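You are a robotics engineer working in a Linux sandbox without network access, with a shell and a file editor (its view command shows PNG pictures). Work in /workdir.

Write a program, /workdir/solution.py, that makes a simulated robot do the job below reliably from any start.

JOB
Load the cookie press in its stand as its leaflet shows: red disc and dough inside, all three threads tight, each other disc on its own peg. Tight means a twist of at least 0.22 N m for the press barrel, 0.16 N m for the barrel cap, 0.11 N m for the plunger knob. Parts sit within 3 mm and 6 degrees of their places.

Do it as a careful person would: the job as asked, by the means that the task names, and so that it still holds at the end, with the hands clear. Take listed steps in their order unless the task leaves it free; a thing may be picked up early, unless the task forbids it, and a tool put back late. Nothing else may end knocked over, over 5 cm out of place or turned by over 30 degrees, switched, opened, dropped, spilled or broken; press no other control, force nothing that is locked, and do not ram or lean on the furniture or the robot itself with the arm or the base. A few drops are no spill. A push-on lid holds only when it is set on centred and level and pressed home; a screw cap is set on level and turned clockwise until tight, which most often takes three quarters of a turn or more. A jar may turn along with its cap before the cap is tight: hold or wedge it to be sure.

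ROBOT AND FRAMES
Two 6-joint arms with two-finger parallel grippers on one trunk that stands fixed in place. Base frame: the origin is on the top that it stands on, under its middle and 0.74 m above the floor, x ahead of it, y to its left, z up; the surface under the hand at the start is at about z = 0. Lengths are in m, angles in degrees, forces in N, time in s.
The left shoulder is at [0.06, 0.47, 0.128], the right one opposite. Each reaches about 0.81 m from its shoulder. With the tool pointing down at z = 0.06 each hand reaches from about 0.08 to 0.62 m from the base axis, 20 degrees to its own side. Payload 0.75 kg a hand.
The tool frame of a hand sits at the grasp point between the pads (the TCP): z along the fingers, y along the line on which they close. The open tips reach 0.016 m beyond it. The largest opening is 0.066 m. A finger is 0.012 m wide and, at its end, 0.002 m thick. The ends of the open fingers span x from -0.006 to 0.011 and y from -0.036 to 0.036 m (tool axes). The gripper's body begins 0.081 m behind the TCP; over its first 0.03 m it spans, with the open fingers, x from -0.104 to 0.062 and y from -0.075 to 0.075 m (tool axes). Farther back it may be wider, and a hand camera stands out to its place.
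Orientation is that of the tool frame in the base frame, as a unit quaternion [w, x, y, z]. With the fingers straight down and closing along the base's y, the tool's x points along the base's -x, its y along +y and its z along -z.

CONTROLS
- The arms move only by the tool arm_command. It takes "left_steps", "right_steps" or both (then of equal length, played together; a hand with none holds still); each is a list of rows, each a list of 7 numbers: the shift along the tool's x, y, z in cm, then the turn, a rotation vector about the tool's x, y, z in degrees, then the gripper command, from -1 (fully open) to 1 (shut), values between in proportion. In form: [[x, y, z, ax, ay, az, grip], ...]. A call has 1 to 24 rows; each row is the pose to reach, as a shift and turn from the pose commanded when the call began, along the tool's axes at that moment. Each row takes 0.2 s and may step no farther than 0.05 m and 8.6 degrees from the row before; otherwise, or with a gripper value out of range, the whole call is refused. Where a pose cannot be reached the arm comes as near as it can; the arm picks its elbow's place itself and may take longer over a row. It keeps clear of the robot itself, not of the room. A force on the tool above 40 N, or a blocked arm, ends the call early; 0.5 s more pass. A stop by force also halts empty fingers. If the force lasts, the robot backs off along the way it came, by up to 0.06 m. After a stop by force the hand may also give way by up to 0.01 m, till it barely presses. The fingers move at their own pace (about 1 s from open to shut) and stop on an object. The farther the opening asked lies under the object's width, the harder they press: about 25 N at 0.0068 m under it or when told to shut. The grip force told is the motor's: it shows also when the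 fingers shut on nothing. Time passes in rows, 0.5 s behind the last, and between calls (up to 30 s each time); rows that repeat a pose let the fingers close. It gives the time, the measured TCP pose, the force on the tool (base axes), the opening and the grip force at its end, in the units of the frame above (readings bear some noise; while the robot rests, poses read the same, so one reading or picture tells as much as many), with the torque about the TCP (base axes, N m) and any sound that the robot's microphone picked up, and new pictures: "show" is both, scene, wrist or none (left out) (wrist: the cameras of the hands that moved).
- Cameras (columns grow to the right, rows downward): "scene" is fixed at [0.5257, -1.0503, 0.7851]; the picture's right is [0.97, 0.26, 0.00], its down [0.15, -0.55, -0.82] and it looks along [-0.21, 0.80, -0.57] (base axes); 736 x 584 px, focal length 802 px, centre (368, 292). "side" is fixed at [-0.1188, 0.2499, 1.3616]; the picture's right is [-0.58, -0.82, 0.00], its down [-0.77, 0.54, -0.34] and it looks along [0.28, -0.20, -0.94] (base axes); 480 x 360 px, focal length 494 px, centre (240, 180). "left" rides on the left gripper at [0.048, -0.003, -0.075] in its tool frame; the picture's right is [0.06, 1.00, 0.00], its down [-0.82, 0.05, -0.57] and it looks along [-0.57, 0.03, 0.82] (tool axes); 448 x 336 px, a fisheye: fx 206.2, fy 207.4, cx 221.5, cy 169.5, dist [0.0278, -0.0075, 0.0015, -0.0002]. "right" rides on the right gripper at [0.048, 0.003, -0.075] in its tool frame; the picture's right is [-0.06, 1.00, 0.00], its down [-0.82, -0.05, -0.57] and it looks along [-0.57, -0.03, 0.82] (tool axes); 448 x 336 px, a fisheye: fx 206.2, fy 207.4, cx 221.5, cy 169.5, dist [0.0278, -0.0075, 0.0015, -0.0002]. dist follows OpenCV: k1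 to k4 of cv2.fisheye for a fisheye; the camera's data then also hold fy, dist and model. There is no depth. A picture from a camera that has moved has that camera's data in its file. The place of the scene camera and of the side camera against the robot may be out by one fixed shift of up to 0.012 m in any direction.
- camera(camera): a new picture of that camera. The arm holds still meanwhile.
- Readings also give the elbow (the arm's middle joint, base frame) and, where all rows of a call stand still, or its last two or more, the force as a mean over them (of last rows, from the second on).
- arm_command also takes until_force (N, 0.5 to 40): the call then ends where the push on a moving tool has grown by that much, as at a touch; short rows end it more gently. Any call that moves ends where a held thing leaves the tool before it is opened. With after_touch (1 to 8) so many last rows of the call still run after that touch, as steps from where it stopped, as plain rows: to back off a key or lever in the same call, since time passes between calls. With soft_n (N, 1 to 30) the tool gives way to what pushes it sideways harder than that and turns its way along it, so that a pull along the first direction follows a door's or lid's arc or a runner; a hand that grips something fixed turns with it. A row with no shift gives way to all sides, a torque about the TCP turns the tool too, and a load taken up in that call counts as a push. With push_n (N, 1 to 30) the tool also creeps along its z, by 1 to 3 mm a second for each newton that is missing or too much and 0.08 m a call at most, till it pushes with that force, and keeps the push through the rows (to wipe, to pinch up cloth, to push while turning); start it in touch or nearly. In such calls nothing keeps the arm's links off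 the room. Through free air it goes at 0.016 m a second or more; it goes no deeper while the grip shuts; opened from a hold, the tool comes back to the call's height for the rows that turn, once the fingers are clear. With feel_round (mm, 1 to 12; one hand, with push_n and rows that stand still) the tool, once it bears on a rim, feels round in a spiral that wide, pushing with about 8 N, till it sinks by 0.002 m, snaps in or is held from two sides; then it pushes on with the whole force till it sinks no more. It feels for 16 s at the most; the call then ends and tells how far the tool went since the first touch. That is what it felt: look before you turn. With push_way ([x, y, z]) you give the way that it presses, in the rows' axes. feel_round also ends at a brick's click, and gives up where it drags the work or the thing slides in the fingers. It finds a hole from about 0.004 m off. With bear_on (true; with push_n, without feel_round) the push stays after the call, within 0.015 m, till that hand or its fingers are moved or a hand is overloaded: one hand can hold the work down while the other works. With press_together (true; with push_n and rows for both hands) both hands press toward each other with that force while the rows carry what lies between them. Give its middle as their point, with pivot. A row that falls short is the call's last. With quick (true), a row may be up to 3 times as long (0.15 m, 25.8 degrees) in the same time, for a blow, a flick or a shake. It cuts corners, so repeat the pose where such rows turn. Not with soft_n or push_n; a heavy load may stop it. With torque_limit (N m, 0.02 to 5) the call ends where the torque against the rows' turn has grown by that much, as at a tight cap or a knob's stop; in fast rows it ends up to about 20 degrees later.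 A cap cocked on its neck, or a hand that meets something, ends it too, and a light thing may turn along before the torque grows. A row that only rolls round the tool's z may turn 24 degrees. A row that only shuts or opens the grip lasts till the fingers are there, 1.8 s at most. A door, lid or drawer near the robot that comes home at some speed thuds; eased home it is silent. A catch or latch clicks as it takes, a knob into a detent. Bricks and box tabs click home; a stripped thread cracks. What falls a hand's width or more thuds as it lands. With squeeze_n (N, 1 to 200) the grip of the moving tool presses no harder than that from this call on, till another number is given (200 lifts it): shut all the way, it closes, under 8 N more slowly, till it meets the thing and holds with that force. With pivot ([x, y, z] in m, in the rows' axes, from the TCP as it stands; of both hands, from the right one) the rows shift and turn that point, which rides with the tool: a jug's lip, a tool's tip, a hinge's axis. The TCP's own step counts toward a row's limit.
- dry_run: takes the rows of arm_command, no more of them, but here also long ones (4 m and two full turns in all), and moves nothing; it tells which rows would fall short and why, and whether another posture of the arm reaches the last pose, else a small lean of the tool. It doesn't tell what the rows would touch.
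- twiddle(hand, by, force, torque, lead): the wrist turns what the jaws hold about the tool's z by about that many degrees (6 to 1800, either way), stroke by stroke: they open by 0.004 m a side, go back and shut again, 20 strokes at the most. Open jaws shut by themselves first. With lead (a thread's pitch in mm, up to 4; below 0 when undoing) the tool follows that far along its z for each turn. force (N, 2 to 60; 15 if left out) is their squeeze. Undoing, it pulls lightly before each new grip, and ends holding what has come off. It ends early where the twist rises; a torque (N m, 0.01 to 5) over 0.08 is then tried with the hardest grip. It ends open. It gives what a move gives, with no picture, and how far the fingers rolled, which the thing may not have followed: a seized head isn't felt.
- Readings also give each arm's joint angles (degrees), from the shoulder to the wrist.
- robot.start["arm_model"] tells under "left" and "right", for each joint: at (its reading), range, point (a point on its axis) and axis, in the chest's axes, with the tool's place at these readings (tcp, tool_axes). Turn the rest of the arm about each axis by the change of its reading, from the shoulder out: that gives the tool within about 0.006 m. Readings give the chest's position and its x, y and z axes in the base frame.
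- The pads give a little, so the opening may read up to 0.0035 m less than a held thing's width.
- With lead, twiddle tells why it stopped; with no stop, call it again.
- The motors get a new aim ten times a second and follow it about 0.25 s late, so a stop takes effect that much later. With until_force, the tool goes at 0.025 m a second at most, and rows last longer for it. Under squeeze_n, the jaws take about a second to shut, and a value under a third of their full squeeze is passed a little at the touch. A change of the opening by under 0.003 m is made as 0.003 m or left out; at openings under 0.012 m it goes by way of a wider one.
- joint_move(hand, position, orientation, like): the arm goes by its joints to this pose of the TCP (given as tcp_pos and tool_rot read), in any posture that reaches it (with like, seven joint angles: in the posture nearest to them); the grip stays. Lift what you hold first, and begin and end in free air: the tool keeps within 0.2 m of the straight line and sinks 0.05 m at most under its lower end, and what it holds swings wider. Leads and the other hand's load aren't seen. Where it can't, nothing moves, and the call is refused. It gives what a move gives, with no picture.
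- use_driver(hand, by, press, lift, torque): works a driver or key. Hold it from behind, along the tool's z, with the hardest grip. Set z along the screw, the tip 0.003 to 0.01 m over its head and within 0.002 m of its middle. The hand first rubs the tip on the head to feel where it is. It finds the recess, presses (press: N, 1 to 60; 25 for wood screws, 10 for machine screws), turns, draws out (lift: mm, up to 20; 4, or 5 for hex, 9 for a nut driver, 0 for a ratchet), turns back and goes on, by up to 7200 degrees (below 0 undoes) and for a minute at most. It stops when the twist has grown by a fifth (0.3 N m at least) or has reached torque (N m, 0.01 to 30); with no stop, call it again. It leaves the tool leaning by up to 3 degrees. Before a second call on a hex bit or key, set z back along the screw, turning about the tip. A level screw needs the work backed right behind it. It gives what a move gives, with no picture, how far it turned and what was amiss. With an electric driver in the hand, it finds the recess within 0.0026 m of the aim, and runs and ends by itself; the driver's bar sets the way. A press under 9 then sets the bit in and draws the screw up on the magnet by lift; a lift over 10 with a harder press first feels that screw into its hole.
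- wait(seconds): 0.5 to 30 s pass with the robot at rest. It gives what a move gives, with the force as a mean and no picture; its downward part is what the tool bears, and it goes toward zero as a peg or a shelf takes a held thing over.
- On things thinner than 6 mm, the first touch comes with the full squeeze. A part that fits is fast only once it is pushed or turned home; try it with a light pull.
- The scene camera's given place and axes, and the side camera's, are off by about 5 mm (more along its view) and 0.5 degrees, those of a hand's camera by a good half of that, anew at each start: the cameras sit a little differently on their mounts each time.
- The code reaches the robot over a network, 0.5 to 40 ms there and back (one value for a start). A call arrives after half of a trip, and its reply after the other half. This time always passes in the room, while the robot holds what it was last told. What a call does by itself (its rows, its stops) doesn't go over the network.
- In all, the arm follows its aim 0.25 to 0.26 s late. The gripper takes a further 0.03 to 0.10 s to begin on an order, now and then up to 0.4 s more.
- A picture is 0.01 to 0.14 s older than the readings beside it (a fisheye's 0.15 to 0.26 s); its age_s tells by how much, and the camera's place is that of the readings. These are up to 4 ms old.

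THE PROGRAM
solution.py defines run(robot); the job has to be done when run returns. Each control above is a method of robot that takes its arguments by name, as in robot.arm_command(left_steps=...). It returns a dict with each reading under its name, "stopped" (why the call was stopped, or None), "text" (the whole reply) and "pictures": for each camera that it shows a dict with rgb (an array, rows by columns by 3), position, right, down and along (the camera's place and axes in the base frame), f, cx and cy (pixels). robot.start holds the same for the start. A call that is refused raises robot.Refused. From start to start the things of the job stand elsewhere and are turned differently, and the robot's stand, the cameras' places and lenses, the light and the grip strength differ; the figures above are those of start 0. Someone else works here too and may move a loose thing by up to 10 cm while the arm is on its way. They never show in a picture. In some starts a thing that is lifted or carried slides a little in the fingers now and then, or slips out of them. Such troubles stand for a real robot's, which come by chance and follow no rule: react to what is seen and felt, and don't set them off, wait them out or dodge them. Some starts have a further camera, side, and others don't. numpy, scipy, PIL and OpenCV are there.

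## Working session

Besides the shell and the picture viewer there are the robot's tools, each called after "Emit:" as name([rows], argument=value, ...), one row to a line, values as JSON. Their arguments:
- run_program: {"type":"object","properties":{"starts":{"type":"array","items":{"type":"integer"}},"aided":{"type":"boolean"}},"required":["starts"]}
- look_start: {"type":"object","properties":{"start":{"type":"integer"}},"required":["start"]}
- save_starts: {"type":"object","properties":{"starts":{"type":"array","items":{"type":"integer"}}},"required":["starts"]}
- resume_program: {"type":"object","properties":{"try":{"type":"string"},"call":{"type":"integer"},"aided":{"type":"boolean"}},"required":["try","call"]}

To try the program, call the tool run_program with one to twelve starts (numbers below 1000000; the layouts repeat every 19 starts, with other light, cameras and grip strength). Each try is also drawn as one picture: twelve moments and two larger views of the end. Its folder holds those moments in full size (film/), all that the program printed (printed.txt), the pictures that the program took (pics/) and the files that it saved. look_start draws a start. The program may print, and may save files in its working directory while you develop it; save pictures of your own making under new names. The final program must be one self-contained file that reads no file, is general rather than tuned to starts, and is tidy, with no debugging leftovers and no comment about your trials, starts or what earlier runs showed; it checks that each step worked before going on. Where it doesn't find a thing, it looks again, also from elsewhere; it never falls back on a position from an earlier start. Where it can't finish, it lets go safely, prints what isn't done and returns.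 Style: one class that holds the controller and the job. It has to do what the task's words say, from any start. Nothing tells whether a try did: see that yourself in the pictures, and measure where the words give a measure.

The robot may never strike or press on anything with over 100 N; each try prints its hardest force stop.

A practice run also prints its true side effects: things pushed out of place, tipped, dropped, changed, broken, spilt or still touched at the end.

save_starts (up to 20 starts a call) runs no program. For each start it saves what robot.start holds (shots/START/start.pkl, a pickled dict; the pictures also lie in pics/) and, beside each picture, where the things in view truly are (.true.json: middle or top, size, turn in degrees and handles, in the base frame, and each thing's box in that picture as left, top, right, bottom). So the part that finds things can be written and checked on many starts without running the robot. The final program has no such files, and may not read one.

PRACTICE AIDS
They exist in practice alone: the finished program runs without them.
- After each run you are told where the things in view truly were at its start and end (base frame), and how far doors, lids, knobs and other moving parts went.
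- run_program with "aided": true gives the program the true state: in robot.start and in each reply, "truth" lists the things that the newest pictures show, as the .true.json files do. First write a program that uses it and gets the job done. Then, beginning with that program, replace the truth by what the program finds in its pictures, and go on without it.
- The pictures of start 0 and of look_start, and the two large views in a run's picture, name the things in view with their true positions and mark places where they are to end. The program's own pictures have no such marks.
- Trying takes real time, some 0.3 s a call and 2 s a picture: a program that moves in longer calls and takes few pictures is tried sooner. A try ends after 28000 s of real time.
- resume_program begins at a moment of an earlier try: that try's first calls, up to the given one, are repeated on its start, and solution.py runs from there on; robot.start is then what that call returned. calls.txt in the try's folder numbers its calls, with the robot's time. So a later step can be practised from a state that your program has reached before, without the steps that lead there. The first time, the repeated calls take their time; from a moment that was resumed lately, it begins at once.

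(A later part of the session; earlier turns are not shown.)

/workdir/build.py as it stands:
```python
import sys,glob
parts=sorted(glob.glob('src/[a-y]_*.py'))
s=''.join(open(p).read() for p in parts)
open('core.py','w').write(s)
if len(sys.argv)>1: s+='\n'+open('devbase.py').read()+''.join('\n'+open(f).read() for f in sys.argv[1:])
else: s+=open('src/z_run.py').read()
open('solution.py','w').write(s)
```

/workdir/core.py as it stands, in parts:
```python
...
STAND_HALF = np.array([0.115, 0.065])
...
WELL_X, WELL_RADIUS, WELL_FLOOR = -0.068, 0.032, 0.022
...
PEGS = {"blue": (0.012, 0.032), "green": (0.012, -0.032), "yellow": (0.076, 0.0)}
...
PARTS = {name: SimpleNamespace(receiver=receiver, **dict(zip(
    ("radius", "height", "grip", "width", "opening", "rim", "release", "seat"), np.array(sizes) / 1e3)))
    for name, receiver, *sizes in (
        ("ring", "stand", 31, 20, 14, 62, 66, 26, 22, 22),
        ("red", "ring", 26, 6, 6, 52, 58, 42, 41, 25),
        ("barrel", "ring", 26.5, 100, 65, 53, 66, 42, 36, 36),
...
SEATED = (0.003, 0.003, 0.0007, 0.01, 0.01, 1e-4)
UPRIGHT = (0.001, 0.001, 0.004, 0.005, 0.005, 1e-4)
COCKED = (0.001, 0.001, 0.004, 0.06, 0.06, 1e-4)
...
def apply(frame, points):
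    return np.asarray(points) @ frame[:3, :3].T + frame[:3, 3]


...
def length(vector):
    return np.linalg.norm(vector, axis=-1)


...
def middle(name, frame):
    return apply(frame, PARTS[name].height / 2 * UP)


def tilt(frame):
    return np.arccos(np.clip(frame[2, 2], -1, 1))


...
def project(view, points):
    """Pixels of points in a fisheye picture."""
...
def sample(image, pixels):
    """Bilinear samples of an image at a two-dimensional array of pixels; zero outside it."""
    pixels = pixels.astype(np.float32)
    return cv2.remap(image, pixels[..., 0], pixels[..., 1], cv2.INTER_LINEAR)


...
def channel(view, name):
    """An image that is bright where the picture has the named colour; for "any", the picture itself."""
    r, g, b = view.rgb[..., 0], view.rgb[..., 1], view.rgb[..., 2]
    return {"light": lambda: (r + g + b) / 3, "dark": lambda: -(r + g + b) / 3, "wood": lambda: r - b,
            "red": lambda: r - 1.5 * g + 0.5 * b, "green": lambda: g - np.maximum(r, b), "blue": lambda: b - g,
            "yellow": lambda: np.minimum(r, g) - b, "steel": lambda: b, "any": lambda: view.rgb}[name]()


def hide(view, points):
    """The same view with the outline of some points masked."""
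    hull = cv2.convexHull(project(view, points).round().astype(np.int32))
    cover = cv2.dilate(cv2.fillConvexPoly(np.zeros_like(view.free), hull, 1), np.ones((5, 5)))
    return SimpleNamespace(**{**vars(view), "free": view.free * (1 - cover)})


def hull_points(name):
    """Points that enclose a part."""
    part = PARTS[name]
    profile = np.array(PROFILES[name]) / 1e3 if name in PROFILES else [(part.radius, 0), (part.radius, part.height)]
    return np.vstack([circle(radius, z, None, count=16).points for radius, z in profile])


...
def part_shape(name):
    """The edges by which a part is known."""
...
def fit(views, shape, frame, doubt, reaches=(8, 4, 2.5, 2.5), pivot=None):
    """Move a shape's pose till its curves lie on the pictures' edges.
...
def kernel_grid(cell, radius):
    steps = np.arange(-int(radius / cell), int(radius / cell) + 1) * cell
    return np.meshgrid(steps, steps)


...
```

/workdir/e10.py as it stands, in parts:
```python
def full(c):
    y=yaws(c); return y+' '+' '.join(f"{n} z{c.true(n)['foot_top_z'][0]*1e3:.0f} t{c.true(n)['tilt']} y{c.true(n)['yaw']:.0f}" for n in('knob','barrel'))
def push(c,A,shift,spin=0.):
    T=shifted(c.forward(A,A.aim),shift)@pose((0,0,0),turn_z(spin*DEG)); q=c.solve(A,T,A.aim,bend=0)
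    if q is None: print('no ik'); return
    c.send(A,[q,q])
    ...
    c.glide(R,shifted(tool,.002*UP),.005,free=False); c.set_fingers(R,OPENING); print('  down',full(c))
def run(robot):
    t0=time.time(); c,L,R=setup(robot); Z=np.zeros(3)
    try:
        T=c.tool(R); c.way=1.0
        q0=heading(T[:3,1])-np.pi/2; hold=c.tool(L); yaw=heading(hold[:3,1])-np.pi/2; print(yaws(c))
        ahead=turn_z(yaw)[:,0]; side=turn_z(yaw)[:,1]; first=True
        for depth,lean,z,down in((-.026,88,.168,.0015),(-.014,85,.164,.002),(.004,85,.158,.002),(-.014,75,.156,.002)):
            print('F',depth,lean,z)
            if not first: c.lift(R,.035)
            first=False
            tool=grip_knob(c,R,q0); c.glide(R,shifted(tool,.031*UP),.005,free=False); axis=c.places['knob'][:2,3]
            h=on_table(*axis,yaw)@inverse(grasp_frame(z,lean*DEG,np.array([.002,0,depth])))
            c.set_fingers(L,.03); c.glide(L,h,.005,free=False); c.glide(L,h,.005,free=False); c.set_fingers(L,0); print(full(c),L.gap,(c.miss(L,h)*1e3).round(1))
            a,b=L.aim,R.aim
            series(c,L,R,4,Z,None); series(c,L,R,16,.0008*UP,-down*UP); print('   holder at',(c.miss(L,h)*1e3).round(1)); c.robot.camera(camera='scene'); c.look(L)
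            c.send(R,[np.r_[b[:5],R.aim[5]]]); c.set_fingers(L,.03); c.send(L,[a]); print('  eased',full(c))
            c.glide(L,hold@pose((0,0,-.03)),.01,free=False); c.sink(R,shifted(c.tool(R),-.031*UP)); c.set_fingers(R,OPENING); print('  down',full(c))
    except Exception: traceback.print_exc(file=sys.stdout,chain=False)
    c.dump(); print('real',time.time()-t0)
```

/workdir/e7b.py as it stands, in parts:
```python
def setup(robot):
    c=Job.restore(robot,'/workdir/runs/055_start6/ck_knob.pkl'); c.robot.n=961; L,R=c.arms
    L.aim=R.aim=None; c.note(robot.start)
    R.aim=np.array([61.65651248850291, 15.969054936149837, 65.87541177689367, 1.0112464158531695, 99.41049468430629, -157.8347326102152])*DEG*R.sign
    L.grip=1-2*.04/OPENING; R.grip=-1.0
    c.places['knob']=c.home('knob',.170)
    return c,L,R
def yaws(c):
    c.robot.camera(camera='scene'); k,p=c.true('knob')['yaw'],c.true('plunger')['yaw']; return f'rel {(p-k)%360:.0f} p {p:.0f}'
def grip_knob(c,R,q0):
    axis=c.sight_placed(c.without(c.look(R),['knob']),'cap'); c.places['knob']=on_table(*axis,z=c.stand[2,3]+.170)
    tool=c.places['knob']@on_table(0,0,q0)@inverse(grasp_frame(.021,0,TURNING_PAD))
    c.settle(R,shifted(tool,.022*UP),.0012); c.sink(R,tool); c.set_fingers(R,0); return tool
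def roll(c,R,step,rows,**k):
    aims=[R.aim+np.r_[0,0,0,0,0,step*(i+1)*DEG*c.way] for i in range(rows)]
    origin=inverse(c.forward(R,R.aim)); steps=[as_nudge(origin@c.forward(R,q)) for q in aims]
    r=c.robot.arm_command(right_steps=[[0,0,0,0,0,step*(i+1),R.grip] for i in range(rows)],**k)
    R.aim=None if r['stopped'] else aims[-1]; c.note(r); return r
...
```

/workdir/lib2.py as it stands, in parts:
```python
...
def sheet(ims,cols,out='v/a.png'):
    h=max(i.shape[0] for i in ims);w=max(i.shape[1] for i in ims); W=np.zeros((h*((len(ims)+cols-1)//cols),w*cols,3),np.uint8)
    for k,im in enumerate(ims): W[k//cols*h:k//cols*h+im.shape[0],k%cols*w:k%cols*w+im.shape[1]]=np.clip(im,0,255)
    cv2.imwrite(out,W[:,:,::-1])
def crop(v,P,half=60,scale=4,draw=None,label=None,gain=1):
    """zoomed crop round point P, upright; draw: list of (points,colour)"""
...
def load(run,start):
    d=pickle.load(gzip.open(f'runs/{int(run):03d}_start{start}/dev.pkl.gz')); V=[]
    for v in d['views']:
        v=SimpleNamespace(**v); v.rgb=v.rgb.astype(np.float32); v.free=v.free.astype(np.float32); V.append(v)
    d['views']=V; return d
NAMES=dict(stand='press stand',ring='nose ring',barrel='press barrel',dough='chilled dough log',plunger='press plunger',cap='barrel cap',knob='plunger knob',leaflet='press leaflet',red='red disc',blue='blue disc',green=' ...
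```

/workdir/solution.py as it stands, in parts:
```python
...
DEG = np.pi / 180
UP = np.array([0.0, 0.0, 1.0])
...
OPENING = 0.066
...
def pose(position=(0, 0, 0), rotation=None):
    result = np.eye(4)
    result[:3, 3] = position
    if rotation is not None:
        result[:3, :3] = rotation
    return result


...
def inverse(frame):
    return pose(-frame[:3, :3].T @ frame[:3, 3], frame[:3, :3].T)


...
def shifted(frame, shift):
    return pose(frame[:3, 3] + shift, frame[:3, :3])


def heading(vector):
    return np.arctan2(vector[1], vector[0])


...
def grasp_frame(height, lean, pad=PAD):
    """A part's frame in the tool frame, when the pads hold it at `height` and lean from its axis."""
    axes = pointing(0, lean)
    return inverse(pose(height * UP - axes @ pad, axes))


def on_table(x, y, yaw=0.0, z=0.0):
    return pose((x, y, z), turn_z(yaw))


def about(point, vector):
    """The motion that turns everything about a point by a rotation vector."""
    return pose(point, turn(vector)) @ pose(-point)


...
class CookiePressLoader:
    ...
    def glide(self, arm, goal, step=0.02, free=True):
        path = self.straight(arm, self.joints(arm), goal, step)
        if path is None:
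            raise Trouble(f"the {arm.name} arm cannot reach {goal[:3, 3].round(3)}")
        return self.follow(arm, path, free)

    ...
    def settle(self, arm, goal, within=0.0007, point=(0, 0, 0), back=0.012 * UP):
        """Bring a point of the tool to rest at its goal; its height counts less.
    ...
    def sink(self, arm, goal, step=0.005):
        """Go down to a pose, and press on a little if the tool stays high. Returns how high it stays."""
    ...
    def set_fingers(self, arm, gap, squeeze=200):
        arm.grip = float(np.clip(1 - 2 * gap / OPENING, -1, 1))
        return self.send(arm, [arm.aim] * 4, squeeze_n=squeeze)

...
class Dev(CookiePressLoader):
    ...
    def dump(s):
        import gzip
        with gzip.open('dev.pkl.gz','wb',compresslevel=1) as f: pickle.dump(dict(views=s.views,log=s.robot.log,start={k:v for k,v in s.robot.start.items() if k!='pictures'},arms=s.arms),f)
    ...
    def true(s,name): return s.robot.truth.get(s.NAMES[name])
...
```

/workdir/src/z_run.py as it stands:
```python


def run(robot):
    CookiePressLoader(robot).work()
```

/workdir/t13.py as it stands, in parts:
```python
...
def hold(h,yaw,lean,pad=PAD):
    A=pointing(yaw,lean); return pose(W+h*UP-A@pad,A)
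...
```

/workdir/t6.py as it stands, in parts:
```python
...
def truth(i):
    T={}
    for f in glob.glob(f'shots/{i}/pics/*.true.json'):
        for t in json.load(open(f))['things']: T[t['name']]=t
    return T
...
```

```bash
cd /workdir && python3 - <<'E'
s=open('e10.py').read()
s=s[:s.index('def run(robot):')]+'''def trace(c,L,R,n,spin,dR=np.zeros(3)):
    out=[]
    for i in range(n):
        push(c,R,dR,spin); r=c.reply; lag=(R.aim[5]-R.read[5])/DEG
        c.robot.camera(camera='scene'); k,p=c.true('knob')['yaw'],c.true('plunger')['yaw']
        out.append(f"{(p-k-30+180)%360-180:.0f}:{50*r['right_wrist_torque'][2]+7.5*(lag-.3*np.sign(spin)):.0f}/{-100*r['left_wrist_torque'][2]:.0f}")
    print('  ',' '.join(out),'Fz',r['right_wrist_force'][2],'gap',L.gap)
def run(robot):
    t0=time.time(); c,L,R=setup(robot); Z=np.zeros(3)
    try:
        T=c.tool(R); c.way=1.0
        q0=heading(T[:3,1])-np.pi/2-90*DEG; hold=c.tool(L); yaw=heading(hold[:3,1])-np.pi/2; print(yaws(c))
        c.settle(R,about(T[:3,3],-90*DEG*UP)@T,.003)
        tool=grip_knob(c,R,q0); c.glide(R,shifted(tool,.022*UP),.005,free=False); axis=c.places['knob'][:2,3]
        h=on_table(*axis,yaw)@inverse(grasp_frame(.162,88*DEG,np.array([.002,0,-.018])))
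        c.set_fingers(L,.03); c.glide(L,h,.005,free=False); c.glide(L,h,.005,free=False); c.set_fingers(L,0); print(full(c),L.gap)
        print('back'); trace(c,L,R,14,-4); c.set_fingers(L,.03); c.set_fingers(L,0)
        print('forward'); trace(c,L,R,20,3)
        for speed in (8,20):
            c.set_fingers(L,.03); c.set_fingers(L,0); roll(c,R,speed,3); print('fast',speed,yaws(c))
        print('back'); trace(c,L,R,10,-4)
        c.set_fingers(L,.03); c.glide(L,hold,.005,free=False); c.sink(R,shifted(c.tool(R),-.023*UP)); c.glide(L,hold@pose((0,0,.005)),.005,free=False); c.set_fingers(L,0); print(full(c),L.gap)
        print('tip forward'); trace(c,L,R,12,4)
        print('tip forward, push'); trace(c,L,R,16,3,-.001*UP)
        c.set_fingers(L,.03); c.set_fingers(R,OPENING); print('  down',full(c))
    except Exception: traceback.print_exc(file=sys.stdout,chain=False)
    c.dump(); print('real',time.time()-t0)
'''
open('e11.py','w').write(s)
E
python3 build.py x2.py e7b.py e11.py && python3 -c "import ast;ast.parse(open('solution.py').read())"
```

```text
(no output)
```

Emit:
resume_program(try="055_start6", call=961, aided=true)

```text
start 6: the program ran to its end; ended at 1463 s after 179 calls; force stops 0; side effects: press cap is still touched; picture: runs/060_start6/film.png
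truly, at the start (base frame, m): press stand middle [0.321, -0.058, 0.028], turned 16.0 degrees; nose ring middle [0.04, 0.137, 0.01], turned 18.0 degrees; blue disc middle [0.088, -0.23, 0.016], turned -97.0 degrees; red disc middle [0.161, -0.239, 0.016], turned -97.0 degrees; green disc middle [0.235, -0.248, 0.016], turned -97.0 degrees; yellow disc middle [0.308, -0.256, 0.016], turned -97.0 degrees; chilled dough log middle [0.241, 0.235, 0.034], turned -85.0 degrees; press plunger middle [0.418, 0.242, 0.045], turned -28.0 degrees; press barrel middle [0.222, 0.378, 0.026], turned -125.0 degrees; barrel cap middle [0.381, 0.114, 0.009], turned -34.0 degrees; plunger knob middle [0.113, -0.035, 0.016], turned -75.0 degrees; white saucer middle [0.241, 0.235, 0.007], turned -85.0 degrees; ribbed drainer middle [0.198, -0.243, 0.007], turned -97.0 degrees; press leaflet middle [0.576, -0.017, 0.133], turned -90.0 degrees
truly, at the end (base frame, m): press stand middle [0.322, -0.059, 0.028], turned 16.0 degrees; nose ring middle [0.256, -0.078, 0.032], turned 33.0 degrees; blue disc middle [0.088, -0.23, 0.016], turned -97.0 degrees; green disc middle [0.235, -0.248, 0.016], turned -97.0 degrees; yellow disc middle [0.308, -0.256, 0.016], turned -97.0 degrees; chilled dough log middle [0.256, -0.079, 0.061], turned -126.0 degrees; press plunger middle [0.255, -0.077, 0.136], turned 59.0 degrees; press barrel middle [0.256, -0.078, 0.081], turned 63.0 degrees; barrel cap middle [0.256, -0.078, 0.128], turned 111.0 degrees; plunger knob middle [0.255, -0.077, 0.185], turned 32.0 degrees; ribbed drainer middle [0.198, -0.243, 0.007], turned -97.0 degrees; press leaflet middle [0.576, -0.017, 0.133], turned -90.0 degrees; white saucer middle [0.241, 0.235, 0.007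], turned -85.0 degrees
rel 26 p -160
   [965] sight cap 0.86/52 0.86/52 err [ 6.4 -0.2 -0.4] tilt 0.3
rel 26 p -160 knob z189 t0 y174 barrel z31 t0 y56 0.0046
back
   -5:-9/-7 -4:-12/-12 -5:-8/-5 -5:-10/-9 -5:-8/-7 -5:-11/-12 -5:-9/-7 -5:-11/-10 -5:-10/-7 -5:-11/-12 -5:-11/-14 -5:-11/-11 -5:-10/-10 -4:-8/-13 Fz 0.3 gap 0.0037
forward
   -4:9/8 -4:9/8 -4:8/14 -4:11/11 -4:12/14 -5:11/14 -5:11/12 -4:11/14 -4:13/12 -5:8/10 -5:9/7 -4:10/12 -4:9/10 -4:13/11 -4:11/10 -4:14/10 -4:8/12 -4:10/11 -5:9/13 -4:11/11 Fz -1.5 gap 0.0034
fast 8 rel 26 p 174
fast 20 rel 26 p 114
back
   -4:-13/-12 -4:-10/-8 -4:-9/-8 -4:-11/-10 -4:-11/-12 -4:-13/-9 -4:-10/-9 -4:-12/-10 -4:-17/-14 -4:-16/-10 Fz -0.6 gap 0.0032
rel 26 p 152 knob z167 t0 y126 barrel z31 t0 y65 0.009
tip forward
   -4:6/-0 -4:5/8 -4:7/4 -4:12/7 -4:10/8 -4:9/7 -4:10/8 -4:12/6 -4:8/6 -3:6/4 -4:11/9 -3:10/8 Fz 0.1 gap 0.0082
tip forward, push
   -3:9/4 -3:7/6 -3:3/4 -3:4/7 -3:8/5 -3:7/2 -3:11/13 -3:8/8 -3:3/4 -3:8/3 -3:5/5 -3:7/2 -3:6/5 -2:7/-0 -3:5/3 -2:6/1 Fz 15.5 gap 0.0082
  down rel 27 p 59 knob z169 t0 y32 barrel z31 t0 y63
real 384.8051686286926
```

```bash
cd /workdir; for s in 8 16 6 11; do echo == $s; awk '/checkpoint ring/{f=1} f{print} /checkpoint red/{exit}' runs/055_start$s/log.txt | cut -c1-200 | head -24; done
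```

```text
== 8
== checkpoint ring call 185 t=234.4
 plan red 0.08 right lean 0
   [195] sight red 1.00/61 1.00/61 err [-2.6  1.1 -0.1] tilt 0.0
   [198] sight red 1.00/61 1.00/61 err [-2.5  1.1 -0.1] tilt 0.0
   [204] held red 1.00/61 1.00/53 change [-0.3 -1.2 -0.5] 2.0 err [-3.   1.7  0. ] foot 61.0 tilt 1.9 0 F [-0.4, 0.4, -2.8]
   [209] stand True 0.95/61 err [-3.8  1.8 -0.2] 0.5
   [209] sight ring 0.88/163 0.88/163 err [-5.1  2.3  0.3] tilt 0.3
   [215] held red 0.88/163 1.00/53 change [ 0.3 -0.1  0.1] 0.9 err [-2.6  1.1 -0.3] foot 52.7 tilt 1.0 2 F [-0.2, 0.2, 0.5]
   [215] moved? False 0.94/80 [ 0.7 -0.6  0.8]
   [227] held red 0.94/80 0.98/53 change [-0.2  0.3 -0.1] 2.8 err [-2.9  1.8 -0.4] foot 41.6 tilt 2.3 1 F [-1.9, -2.7, 14.2]
   [232] stand True 0.87/84 err [-3.4  0.4  0.7] 0.5
   [232] seated? red True [1.15, 0.11, 0.08]
  TRUTH ring [-0.4 -0.1] z22 t0 y58 | red [ 0.8 -2. ] z22 t24 y-71
== checkpoint red call 233 t=291.5
== 16
== checkpoint ring call 160 t=193.3
 plan red 0.18 right lean 0
   [171] sight red 0.97/61 0.98/61 err [-2.6  0.2 -0.1] tilt 0.0
   [174] sight red 0.88/65 0.88/65 err [-3.   0.3 -0.2] tilt 0.0
   [181] held red 0.88/65 1.00/51 change [-0.6  0.1  0.6] 2.2 err [-1.8  0.2 -0.7] foot 59.3 tilt 2.2 0 F [0.2, 0.8, -1.6]
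   [185] stand True 0.95/74 err [-1.8  0.3  0.2] -0.8
   [185] sight ring 0.92/165 0.92/165 err [-0.8  1.   1.3] tilt 0.3
   [191] held red 0.92/165 0.98/52 change [0.9 0.2 0.9] 1.6 err [-2.9  0.4 -0.5] foot 52.5 tilt 1.7 2 F [0.2, 0.7, 1.3]
   [191] moved? False 0.93/108 [-0.8 -0.2  0.1]
   [198] held red 0.93/108 1.00/53 change [-0.   0.  -0.5] 0.6 err [-3.3  1.2 -1. ] foot 42.0 tilt 0.2 1 F [-1.9, -2.4, 16.3]
   [203] stand True 0.83/62 err [-2.3  0.6  0.6] -1.0
   [203] seated? red True [1.15, 0.15, 0.55]
  TRUTH ring [-2.6  2.3] z21 t9 y152 | red [-2.6  2.3] z24 t9 y-31
== checkpoint red call 204 t=240.0
== 6
== checkpoint ring call 159 t=191.7
 plan red 0.23 right lean 0
   [169] sight red 1.00/61 1.00/61 err [ 6.7 -0.7 -0.1] tilt 0.0
   [172] sight red 1.00/65 1.00/65 err [ 6.8 -0.6 -0.3] tilt 0.0
   [178] held red 1.00/65 1.00/52 change [-0.5  0.   0.2] 2.2 err [ 6.6 -0.7 -0.2] foot 60.8 tilt 2.1 0 F [0.1, -0.5, -1.1]
   [183] stand True 0.96/76 err [5.7 1.1 0.2] 0.2
   [183] sight ring 0.90/162 0.89/162 err [ 6.5 -0.7 -0.2] tilt 1.7
   [189] held red 0.89/162 1.00/53 change [ 1.1 -0.2 -0. ] 0.0 err [ 4.8 -0.1 -0.6] foot 53.4 tilt 0.2 2 F [-0.7, 0.6, 0.8]
   [189] moved? False 0.94/104 [-0.2 -0.1  0.1]
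   [196] held red 0.94/104 1.00/52 change [-0.3 -0.2 -0.3] 1.9 err [ 5.8 -0.   0.2] foot 44.2 tilt 0.7 3 F [-0.7, -0.7, 17.7]
   [206] stand True 0.83/97 err [6.  1.2 0.4] -0.1
   [206] seated? red True [0.75, 0.12, 0.52]
  TRUTH ring [ 0.3 -0.3] z22 t0 y34 | red [2.5 0.1] z22 t24 y-55
== checkpoint red call 207 t=244.2
== 11
== checkpoint ring call 158 t=188.2
 plan red 0.03 right lean 0
   [169] sight red 1.00/61 1.00/61 err [ 1.3  3.  -0.1] tilt 0.0
   [172] sight red 1.00/61 1.00/61 err [ 1.6  3.1 -0.2] tilt 0.0
   [180] held red 1.00/61 1.00/52 change [-0.1 -0.5  0.1] 1.7 err [ 2.1  3.3 -0.7] foot 62.3 tilt 1.7 0 F [0.6, -0.1, -1.2]
   [185] stand True 0.98/50 err [-0.   1.6  0.2] 0.7
   [185] sight ring 0.89/161 0.89/161 err [1.1 0.2 1.2] tilt 0.4
   [191] held red 0.89/161 1.00/50 change [ 0.3 -0.2 -0.7] 0.9 err [ 0.1  2.4 -0.7] foot 52.3 tilt 0.9 2 F [0.3, 2.6, -0.1]
   [191] moved? False 0.93/66 [ 0.1  0.7 -0.2]
   [202] held red 0.93/66 1.00/51 change [-0.1 -0.2 -0.1] 0.9 err [-0.2  1.7 -0.3] foot 42.7 tilt 0.1 3 F [-1.1, -0.3, 14.0]
   [210] stand True 0.96/89 err [-0.1  2.  -0. ] 0.7
   [210] seated? red True [1.21, 0.08, -0.01]
  TRUTH ring [0. 0.] z22 t0 y145 | red [0. 0.] z25 t0 y-57
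== checkpoint red call 211 t=249.2
```

```bash
cd /workdir && cat t23.py t36.py; for d in runs/05[2-4]*; do echo == $d; [ -f $d/log.txt ] && awk '/checkpoint ring/{f=1} f{print} /checkpoint red/{exit}' $d/log.txt | grep -E "held|TRUTH|plan" | cut -c1-200 | head -8; done
```

```text
from lib2 import *
def show(run,start,ns,half=75,scale=3,cols=3):
    d=load(run,start); ims=[]
    for v in d['views']:
        if v.n in ns:
            n=v.held if getattr(v,'tag',None)=='held' else getattr(v,'tag',None)
            if n not in PARTS: ims.append(cv2.resize(np.rot90(v.rgb,2),None,fx=1,fy=1)); continue
            F=v.seen if v.seen is not None else v.places[n]
            C=part_shape(n)(apply(inverse(F),v.pose[:3,3])); w=SimpleNamespace(**vars(v)); w.rgb=v.rgb*(.75+.25*v.free[...,None])
            ims.append(crop(w,middle(n,F),half*(1.6 if v.tag=='held' else 1),scale/(1.6 if v.tag=='held' else 1),draw=[(apply(F,c.points),(0,255,0)) for c in C if len(c.points)],label=f'{v.n} {n}',gain=1.2))
    sheet(ims,cols)
if __name__=='__main__': show(sys.argv[1],sys.argv[2],list(map(int,sys.argv[3:])))
from lib2 import *
import os
def dataset(runs):
    """tagged views, cached"""
    out=[]
    for f in sorted(sum([glob.glob(f'runs/{r:03d}_start*/dev.pkl.gz') for r in runs],[])):
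        run,start=f.split('/')[1].split('_start'); seen=set()
        for v in load(run,start)['views']:
            tag=getattr(v,'tag',None)
            if tag!='held' and tag not in PARTS: continue
            v.name=v.held if tag=='held' else tag; v.id=f'{int(run)}.{start}.{v.n}'
            F=v.places[v.name]; key=(tag,v.name,tuple((v.pose[:3,3]*150).round()),tuple((v.pose[:3,2]*10).round()))
            if key in seen: continue
            seen.add(key)
            on=(np.abs(apply(inverse(v.stand),F[:3,3])[:2])<STAND_HALF).all()
            v.kind='held' if tag=='held' else 'seated' if on else 'loose'
            v.rgb=v.rgb.astype(np.uint8); v.free=v.free.astype(np.uint8); v.truth={k:t for k,t in v.truth.items() if k in (NAMES[v.name],'press stand')}
            out.append(v)
    return out
def get(name,kind=None):
    D=pickle.load(open(f'/tmp/ds_{name}.pkl','rb'))
    for v in D: v.rgb=v.rgb.astype(np.float32); v.free=v.free.astype(np.float32)
    return [v for v in D if kind in (None,v.kind)]
if __name__=='__main__':
    D=dataset(list(map(int,sys.argv[1:])))
    for n in PARTS:
        x=[v for v in D if v.name==n]; pickle.dump(x,open(f'/tmp/ds_{n}.pkl','wb')); print(n,{k:sum(v.kind==k for v in x) for k in('loose','held','seated')})
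== runs/052_start0
== runs/053_start0
== runs/054_start11
== runs/054_start7
 plan red 0.88 right lean 15
   [181] held red 0.98/49 0.98/50 change [-0.1 -0.3  0.5] 0.3 err [ 1.9  5.4 -0.5] foot 61.5 tilt 0.2 0 F [-0.6, 0.2, -2.7]
   [192] held red 0.98/50 0.98/50 change [ 0.5 -0.3  0.7] 0.7 err [-1.7  7.9 -1.3] foot 60.7 tilt 1.3 1 F [3.7, 5.4, 0.0]
   [200] held red 0.98/49 0.98/49 change [-0.   0.1  0.1] 0.1 err [-2.1  7.7 -1.6] foot 42.4 tilt 0.6 0 F [3.6, 4.7, 1.5]
  TRUTH ring [-0.1 -0.2] z22 t0 y-158 | red [-0.1 -0.2] z25 t0 y-79
== runs/054_start8
== runs/054_start9
 plan red 0.03 right lean 0
   [331] held red 1.00/51 1.00/51 change [-0.3  0.1  0. ] 1.9 err [ 1.1 -0.8  0.1] foot 60.1 tilt 1.6 0 F [-0.1, 0.4, -1.1]
   [342] held red 0.98/52 0.98/52 change [ 0.2  0.3 -0.2] 0.2 err [ 4.6 -1.  -0.5] foot 54.5 tilt 0.6 2 F [0.4, 0.5, 1.4]
   [350] held red 1.00/51 1.00/51 change [-0.3  0.1 -0.2] 1.8 err [ 5.1 -0.3 -0.4] foot 42.6 tilt 1.6 2 F [-1.9, -3.1, 14.4]
  TRUTH ring [0.6 1.1] z22 t0 y160 | red [1.6 1.2] z25 t0 y-41
```

```bash
cd /workdir && cat > t47.py <<'E'
from lib2 import *
out=[]
for run,s,n in ((55,8,232),(55,6,206),(55,16,203),(55,11,210),(54,7,None),(54,9,None)):
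    V=load(run,s)['views']
    ns=[v.n for v in V if getattr(v,'tag',None)=='red' and v.held is None and (np.abs(apply(inverse(v.stand),v.places['red'][:3,3])[:2])<STAND_HALF).all()]
    if n is None:
        k=max(i for i,v in enumerate(V) if v.held=='red'); n=V[k+1].n
    v=[v for v in V if v.n==n][0]; v.id=f'{run}.{s}.{n}'; out.append(v); print(v.id,ns)
pickle.dump(out,open('/tmp/red_seat.pkl','wb'))
sheet([crop(v,apply(v.stand,(WELL_X,0,.035)),55,3.6,label=v.id) for v in out],3)
E
python3 t47.py
```

```text
55.8.232 [232]
55.6.206 [206]
55.16.203 [203]
55.11.210 [210]
54.7.205 []
54.9.356 []
```

View /workdir/v/a.png

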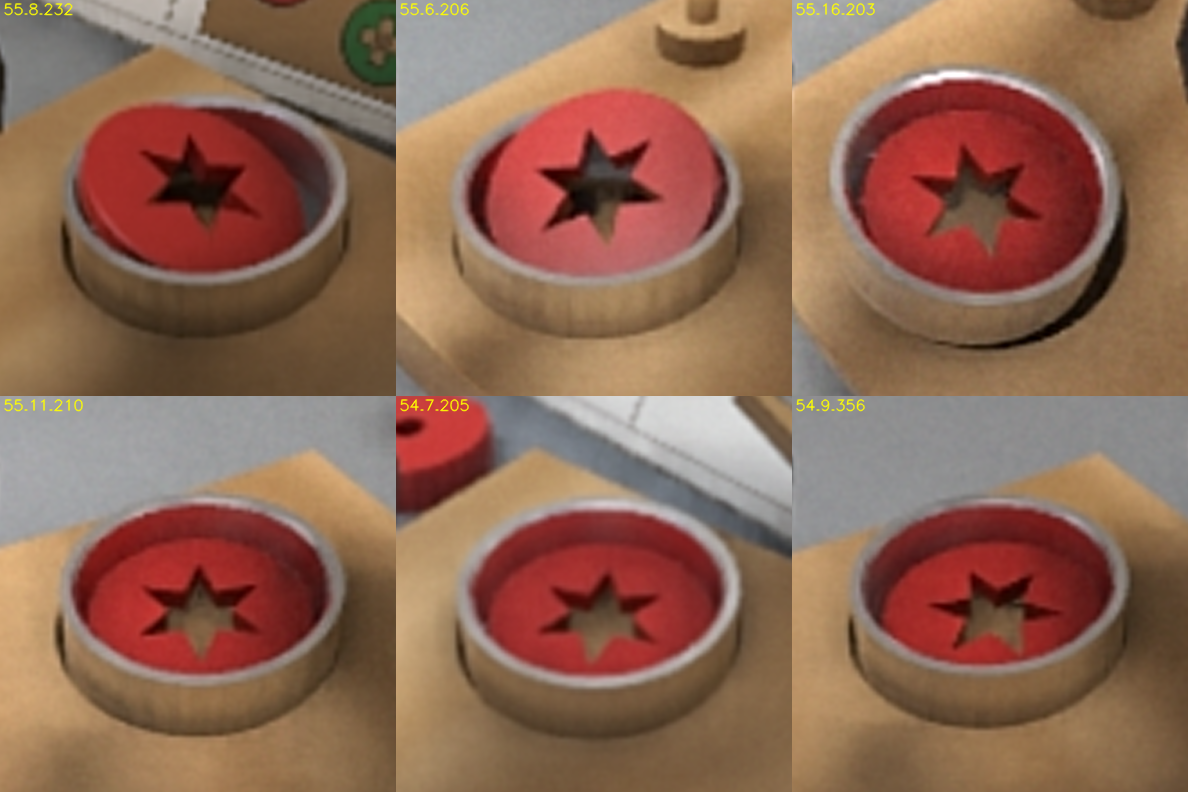

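```bash
cd /workdir && ls runs/*/dev.pkl.gz | tr '\n' ' '; cat > t48.py <<'E'
from lib2 import *
import os
H=[];S=[];G=[]
for f in sorted(glob.glob('runs/0[345]*/dev.pkl.gz')):
    run,s=f.split('/')[1].split('_start')
    if int(run)>55 or int(run)<36: continue
    try: V=load(run,s)['views']
    except Exception as e: print(f,e); continue
    for i,v in enumerate(V):
        v.id=f'{int(run)}.{s}.{v.n}'
        if v.held in('red',*PEGS) and V[i-1].held is None: G.append((v.id,v.held,(apply(v.grasp,PARTS[v.held].height*UP)*1e3).round(1)))
        if v.held=='red' and .047<v.places['red'][2,3]<.066 and length(v.places['red'][:2,3]-v.places['ring'][:2,3])<.01: H.append(v)
        if i and V[i-1].held=='red' and v.held is None: S.append(v)
    del V
pickle.dump((H,S),open('/tmp/red2.pkl','wb')); print([v.id for v in H],[v.id for v in S])
for g in G: print(*g)
E
python3 t48.py
```

```text
runs/006_start0/dev.pkl.gz runs/011_start0/dev.pkl.gz runs/012_start0/dev.pkl.gz runs/013_start0/dev.pkl.gz runs/014_start0/dev.pkl.gz runs/015_start0/dev.pkl.gz runs/016_start0/dev.pkl.gz runs/017_start0/dev.pkl.gz runs/018_start0/dev.pkl.gz runs/019_start0/dev.pkl.gz runs/020_start0/dev.pkl.gz runs/021_start0/dev.pkl.gz runs/022_start0/dev.pkl.gz runs/023_start0/dev.pkl.gz runs/024_start0/dev.pkl.gz runs/025_start0/dev.pkl.gz runs/026_start0/dev.pkl.gz runs/027_start0/dev.pkl.gz runs/028_start0/dev.pkl.gz runs/029_start0/dev.pkl.gz runs/030_start0/dev.pkl.gz runs/031_start0/dev.pkl.gz runs/032_start0/dev.pkl.gz runs/033_start0/dev.pkl.gz runs/034_start0/dev.pkl.gz runs/035_start0/dev.pkl.gz runs/036_start0/dev.pkl.gz runs/037_start0/dev.pkl.gz runs/039_start0/dev.pkl.gz runs/040_start0/dev.pkl.gz runs/041_start0/dev.pkl.gz runs/042_start1/dev.pkl.gz runs/042_start2/dev.pkl.gz runs/042_start3/dev.pkl.gz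 runs/042_start4/dev.pkl.gz runs/042_start5/dev.pkl.gz runs/042_start6/dev.pkl.gz runs/043_start0/dev.pkl.gz runs/044_start0/dev.pkl.gz runs/045_start0/dev.pkl.gz runs/046_start0/dev.pkl.gz runs/047_start0/dev.pkl.gz runs/048_start0/dev.pkl.gz runs/049_start0/dev.pkl.gz runs/050_start0/dev.pkl.gz runs/051_start0/dev.pkl.gz runs/052_start0/dev.pkl.gz runs/053_start0/dev.pkl.gz runs/054_start11/dev.pkl.gz runs/054_start7/dev.pkl.gz runs/054_start8/dev.pkl.gz runs/054_start9/dev.pkl.gz runs/055_start11/dev.pkl.gz runs/055_start16/dev.pkl.gz runs/055_start6/dev.pkl.gz runs/055_start8/dev.pkl.gz runs/057_start6/dev.pkl.gz runs/058_start6/dev.pkl.gz runs/059_start6/dev.pkl.gz runs/060_start6/dev.pkl.gz ['47.0.183', '54.7.192', '54.9.342', '55.11.191', '55.16.191', '55.6.189', '55.8.215'] ['47.0.197', '54.7.205', '54.9.356', '55.11.210', '55.16.203', '55.6.206', '55.8.232']
47.0.175 red [ 5.6  0.  10.1]
53.0.1163 blue [3.9 0.  5.6]
53.0.1211 green [3.6 0.  5.5]
53.0.1259 yellow [4.  0.  6.3]
54.7.181 red [3.9 0.  9. ]
54.9.331 red [ 3.6 -0.   9.1]
54.9.1719 blue [3.5 0.  8.3]
54.9.1756 green [ 4.2 -0.   9.5]
54.9.1800 yellow [ 3.7 -0.   8.2]
55.11.180 red [ 3.1 -0.   8.6]
55.16.181 red [4.2 0.  9.8]
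55.6.178 red [3.9 0.  9.8]
55.8.204 red [ 4.9  0.  10.3]
```

```bash
cd /workdir && python3 build.py >/dev/null; cat > t49.py <<'E'
from lib2 import *
H,S=pickle.load(open('/tmp/red2.pkl','rb')); ims=[]
for v in H:
    tr,td,ts=(v.truth[NAMES[n]] for n in('ring','red','stand'))
    D=getattr(v,'seen',v.places['red'])
    w=hide(v,apply(D,hull_points('red'))); F=on_table(*v.places['ring'][:2,3],z=v.stand[2,3]+.022)
    o=[]
    for doubt in((.003,.003,1e-4,1e-4,1e-4,1e-4),SEATED):
        r=max((fit([w],part_shape('ring'),F,doubt,re) for re in((5,2.5,2.5),(8,4,2.5,2.5))),key=lambda e:e.support)
        o.append(f"{r.share:.2f}/{r.visible:.0f} {((r.pose[:2,3]-tr['centre'][:2])*1e3).round(1)}")
    st=fit([hide(w,apply(F,hull_points('ring')))],stand_shape,v.stand,(0.01,0.01,0.001,0.003,0.003,0.05))
    well=apply(st.pose,(WELL_X,0,.022))
    print(v.id,'disc',((middle('red',D)[:2]-td['centre'][:2])*1e3).round(1),'old ring',((F[:2,3]-tr['centre'][:2])*1e3).round(1),'new',*o,'well',((well[:2]-tr['centre'][:2])*1e3).round(1))
    C=part_shape('ring')(apply(inverse(r.pose),v.pose[:3,3])); w.rgb=v.rgb*(.75+.25*w.free[...,None])
    ims.append(crop(w,middle('ring',F),100,2,draw=[(apply(r.pose,c.points),(0,255,0)) for c in C if len(c.points)],label=v.id))
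sheet(ims,4)
E
python3 t49.py
```

```text
47.0.183 disc [-2.   1.1] old ring [-1.1  0.9] new 0.89/47 [-2.5  0.8] 0.90/46 [-2.4  0.8] well [-1.7  1.9]
54.7.192 disc [-1.7  7.9] old ring [-2.3  7.8] new 0.91/79 [-3.5  7.4] 0.92/78 [-3.5  7.4] well [-2.7  8. ]
54.9.342 disc [ 4.6 -1. ] old ring [ 5.5 -2.7] new 0.87/42 [ 4.3 -1.3] 0.87/42 [ 4.3 -1.3] well [ 4.7 -0.6]
55.11.191 disc [0.1 2.4] old ring [1.2 0.2] new 0.78/35 [-0.1  1.8] 0.78/35 [-0.1  1.9] well [0.3 3.3]
55.16.191 disc [-2.9  0.4] old ring [-0.8  0.9] new 0.80/51 [-3.1  0.6] 0.80/51 [-3.1  0.6] well [-3.6  2.2]
55.6.189 disc [ 4.8 -0.1] old ring [ 6.5 -0.4] new 0.92/53 [5.  0.1] 0.94/54 [5. 0.] well [5.3 1. ]
55.8.215 disc [-2.6  1.1] old ring [-5.1  2.4] new 1.00/44 [-3.7  0.2] 1.00/44 [-3.7  0.2] well [-2.4  0.5]
```

View /workdir/v/a.png

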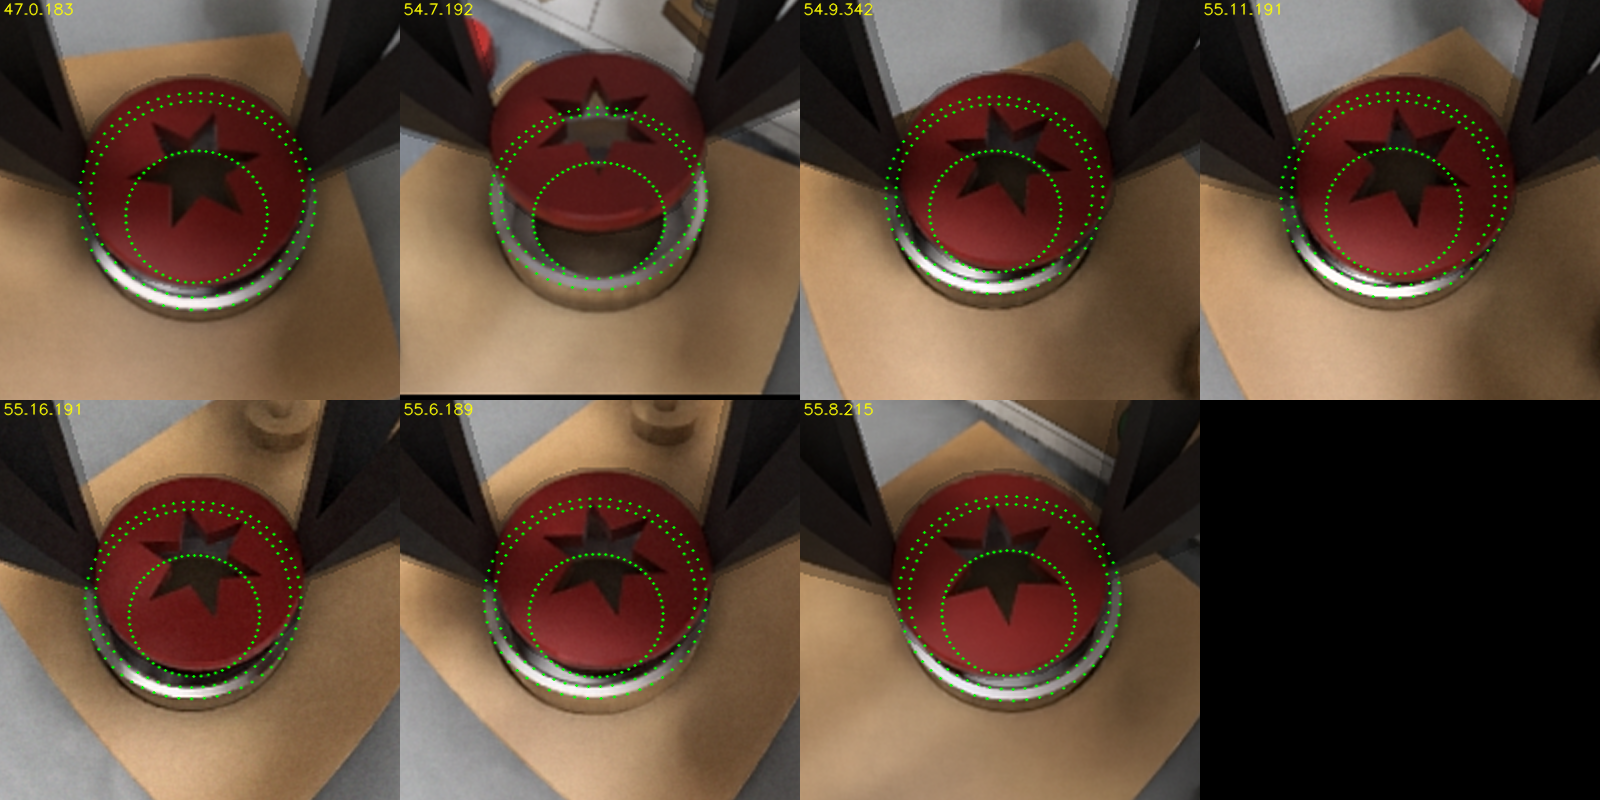

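```bash
cd /workdir && cat > t50.py <<'E'
from lib2 import *
H,S=pickle.load(open('/tmp/red2.pkl','rb')); ims=[]
for v in H:
    tr,td,ts=(v.truth[NAMES[n]] for n in('ring','red','stand'))
    D=getattr(v,'seen',v.places['red'])
    w=hide(v,apply(D,hull_points('red'))); F=on_table(*v.places['ring'][:2,3],z=v.stand[2,3]+.022)
    st=fit([hide(w,apply(F,hull_points('ring')))],stand_shape,on_table(*v.stand[:2,3],heading(v.stand[:,0])),(0.01,0.01,0.001,0.003,0.003,0.05))
    F[2,3]=st.pose[2,3]+.022
    r=max((fit([w],part_shape('ring'),F,SEATED,re) for re in((5,2.5,2.5),(14,8,4,2.5,2.5))),key=lambda e:e.support)
    print(v.id,'stand z',round(v.stand[2,3]*1e3,1),round(st.pose[2,3]*1e3,1),'rel err',((r.pose[:2,3]-tr['centre'][:2]-middle('red',D)[:2]+td['centre'][:2])*1e3).round(1),'disc z err',round((middle('red',D)[2]-td['centre'][2])*1e3,1))
def hole_offset(view,ring):
    x,y=kernel_grid(0.001,0.019); grid=np.stack([x,y,np.full(x.shape,.006)],-1); eye=apply(inverse(ring),view.pose[:3,3])
    shown=(np.hypot(x,y)<.019)&(length((grid+(eye-grid)*.014/(eye[2]-.006))[...,:2])<.025)
    px=project(view,apply(ring,grid)); t=sample(channel(view,'red'),px)/(sample(channel(view,'light'),px)+10)
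    red=np.median(t[shown]); hole=shown&(t<.35*red)
    return red,hole.sum(),(grid[hole].mean(0)[:2]*1e3).round(1),(grid[hole].mean(0)[:2]@eye[:2]/length(eye[:2])*1e3).round(1),round(np.arctan2(length(eye[:2]),eye[2])/DEG)
for v in S:
    st=fit([hide(v,apply(v.places['ring'],hull_points('ring')))],stand_shape,on_table(*v.stand[:2,3],heading(v.stand[:,0])),(0.01,0.01,0.001,0.003,0.003,0.05)).pose
    F=on_table(*st[:2,3],heading(st[:,0]),st[2,3])@on_table(WELL_X,0,z=.022); F=on_table(*F[:2,3],z=F[2,3])
    u,c=(max((fit([v],part_shape('ring'),F,d,re) for re in((5,2.5,2.5),(14,8,4,2.5,2.5))),key=lambda e:e.support) for d in(UPRIGHT,COCKED))
    print(v.id,*(f"{f.share:.2f}/{f.visible:.0f} {((f.pose-F)[:3,3]*1e3).round(1)} t{tilt(f.pose)/DEG:.1f}" for f in(u,c)),hole_offset(v,F),hole_offset(v,u.pose)[2:])
E
python3 t50.py
```

```text
47.0.183 stand z 0.4 0.2 rel err [-0.4 -0.2] disc z err -1.1
54.7.192 stand z 0.6 0.0 rel err [-1.8 -0.6] disc z err -1.3
54.9.342 stand z 0.6 0.2 rel err [-0.3 -0.1] disc z err -0.5
55.11.191 stand z 0.2 -0.0 rel err [-0.1 -0.5] disc z err -0.7
55.16.191 stand z 0.2 0.3 rel err [-0.2  0.1] disc z err -0.5
55.6.189 stand z 0.2 0.3 rel err [0.2 0.1] disc z err -0.6
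55.8.215 stand z -0.2 0.5 rel err [-1.2 -0.8] disc z err -0.3
47.0.197 0.74/153 [-0.3 -1.  -1.6] t0.3 0.74/152 [-0.7 -1.7 -1.5] t1.2 (np.float32(1.1845179), np.int64(130), array([ 0., -1.]), np.float64(0.9), 45) (array([1.4, 1.6]), np.float64(-2.1), 45)
54.7.205 0.72/154 [-0.2 -0.9 -1.2] t0.3 0.72/153 [-0.7 -1.3 -1.2] t1.2 (np.float32(1.1454492), np.int64(135), array([-0.1, -1.3]), np.float64(1.1), 43) (array([0.8, 0.4]), np.float64(-0.8), 43)
54.9.356 0.71/152 [-0.1 -1.2 -1.6] t0.5 0.72/151 [-0.6 -2.2 -1.1] t1.5 (np.float32(1.2527828), np.int64(133), array([ 0.3, -3. ]), np.float64(2.4), 45) (array([ 1.4, -0.4]), np.float64(-0.4), 45)
55.11.210 0.71/154 [ 0.4 -1.1 -1.7] t0.5 0.72/153 [-0.1 -2.2 -1. ] t1.4 (np.float32(1.2294893), np.int64(141), array([ 0.2, -0.9]), np.float64(0.7), 43) (array([0.6, 2. ]), np.float64(-2.1), 43)
55.16.203 0.42/164 [-1.6  1.4 -1.2] t0.3 0.78/161 [-5.4 -1.1  4.3] t8.7 (np.float32(1.1560186), np.int64(173), array([-2.4,  2.3]), np.float64(-1.6), 30) (array([-0.5,  1.5]), np.float64(-1.4), 30)
55.6.206 0.63/152 [-0.9 -3.1  0.4] t0.3 0.63/153 [-0.7 -2.9  0.5] t0.8 (np.float32(0.69525075), np.int64(152), array([6.8, 8. ]), np.float64(-10.3), 46) (array([6.8, 9.6]), np.float64(-11.7), 45)
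55.8.232 0.61/153 [-0.8 -0.8  0.2] t0.2 0.64/154 [-1.3 -0.7  0.5] t0.9 (np.float32(1.1960793), np.int64(74), array([5.5, 7.1]), np.float64(-8.8), 44) (array([6.2, 7.8]), np.float64(-9.8), 43)
```

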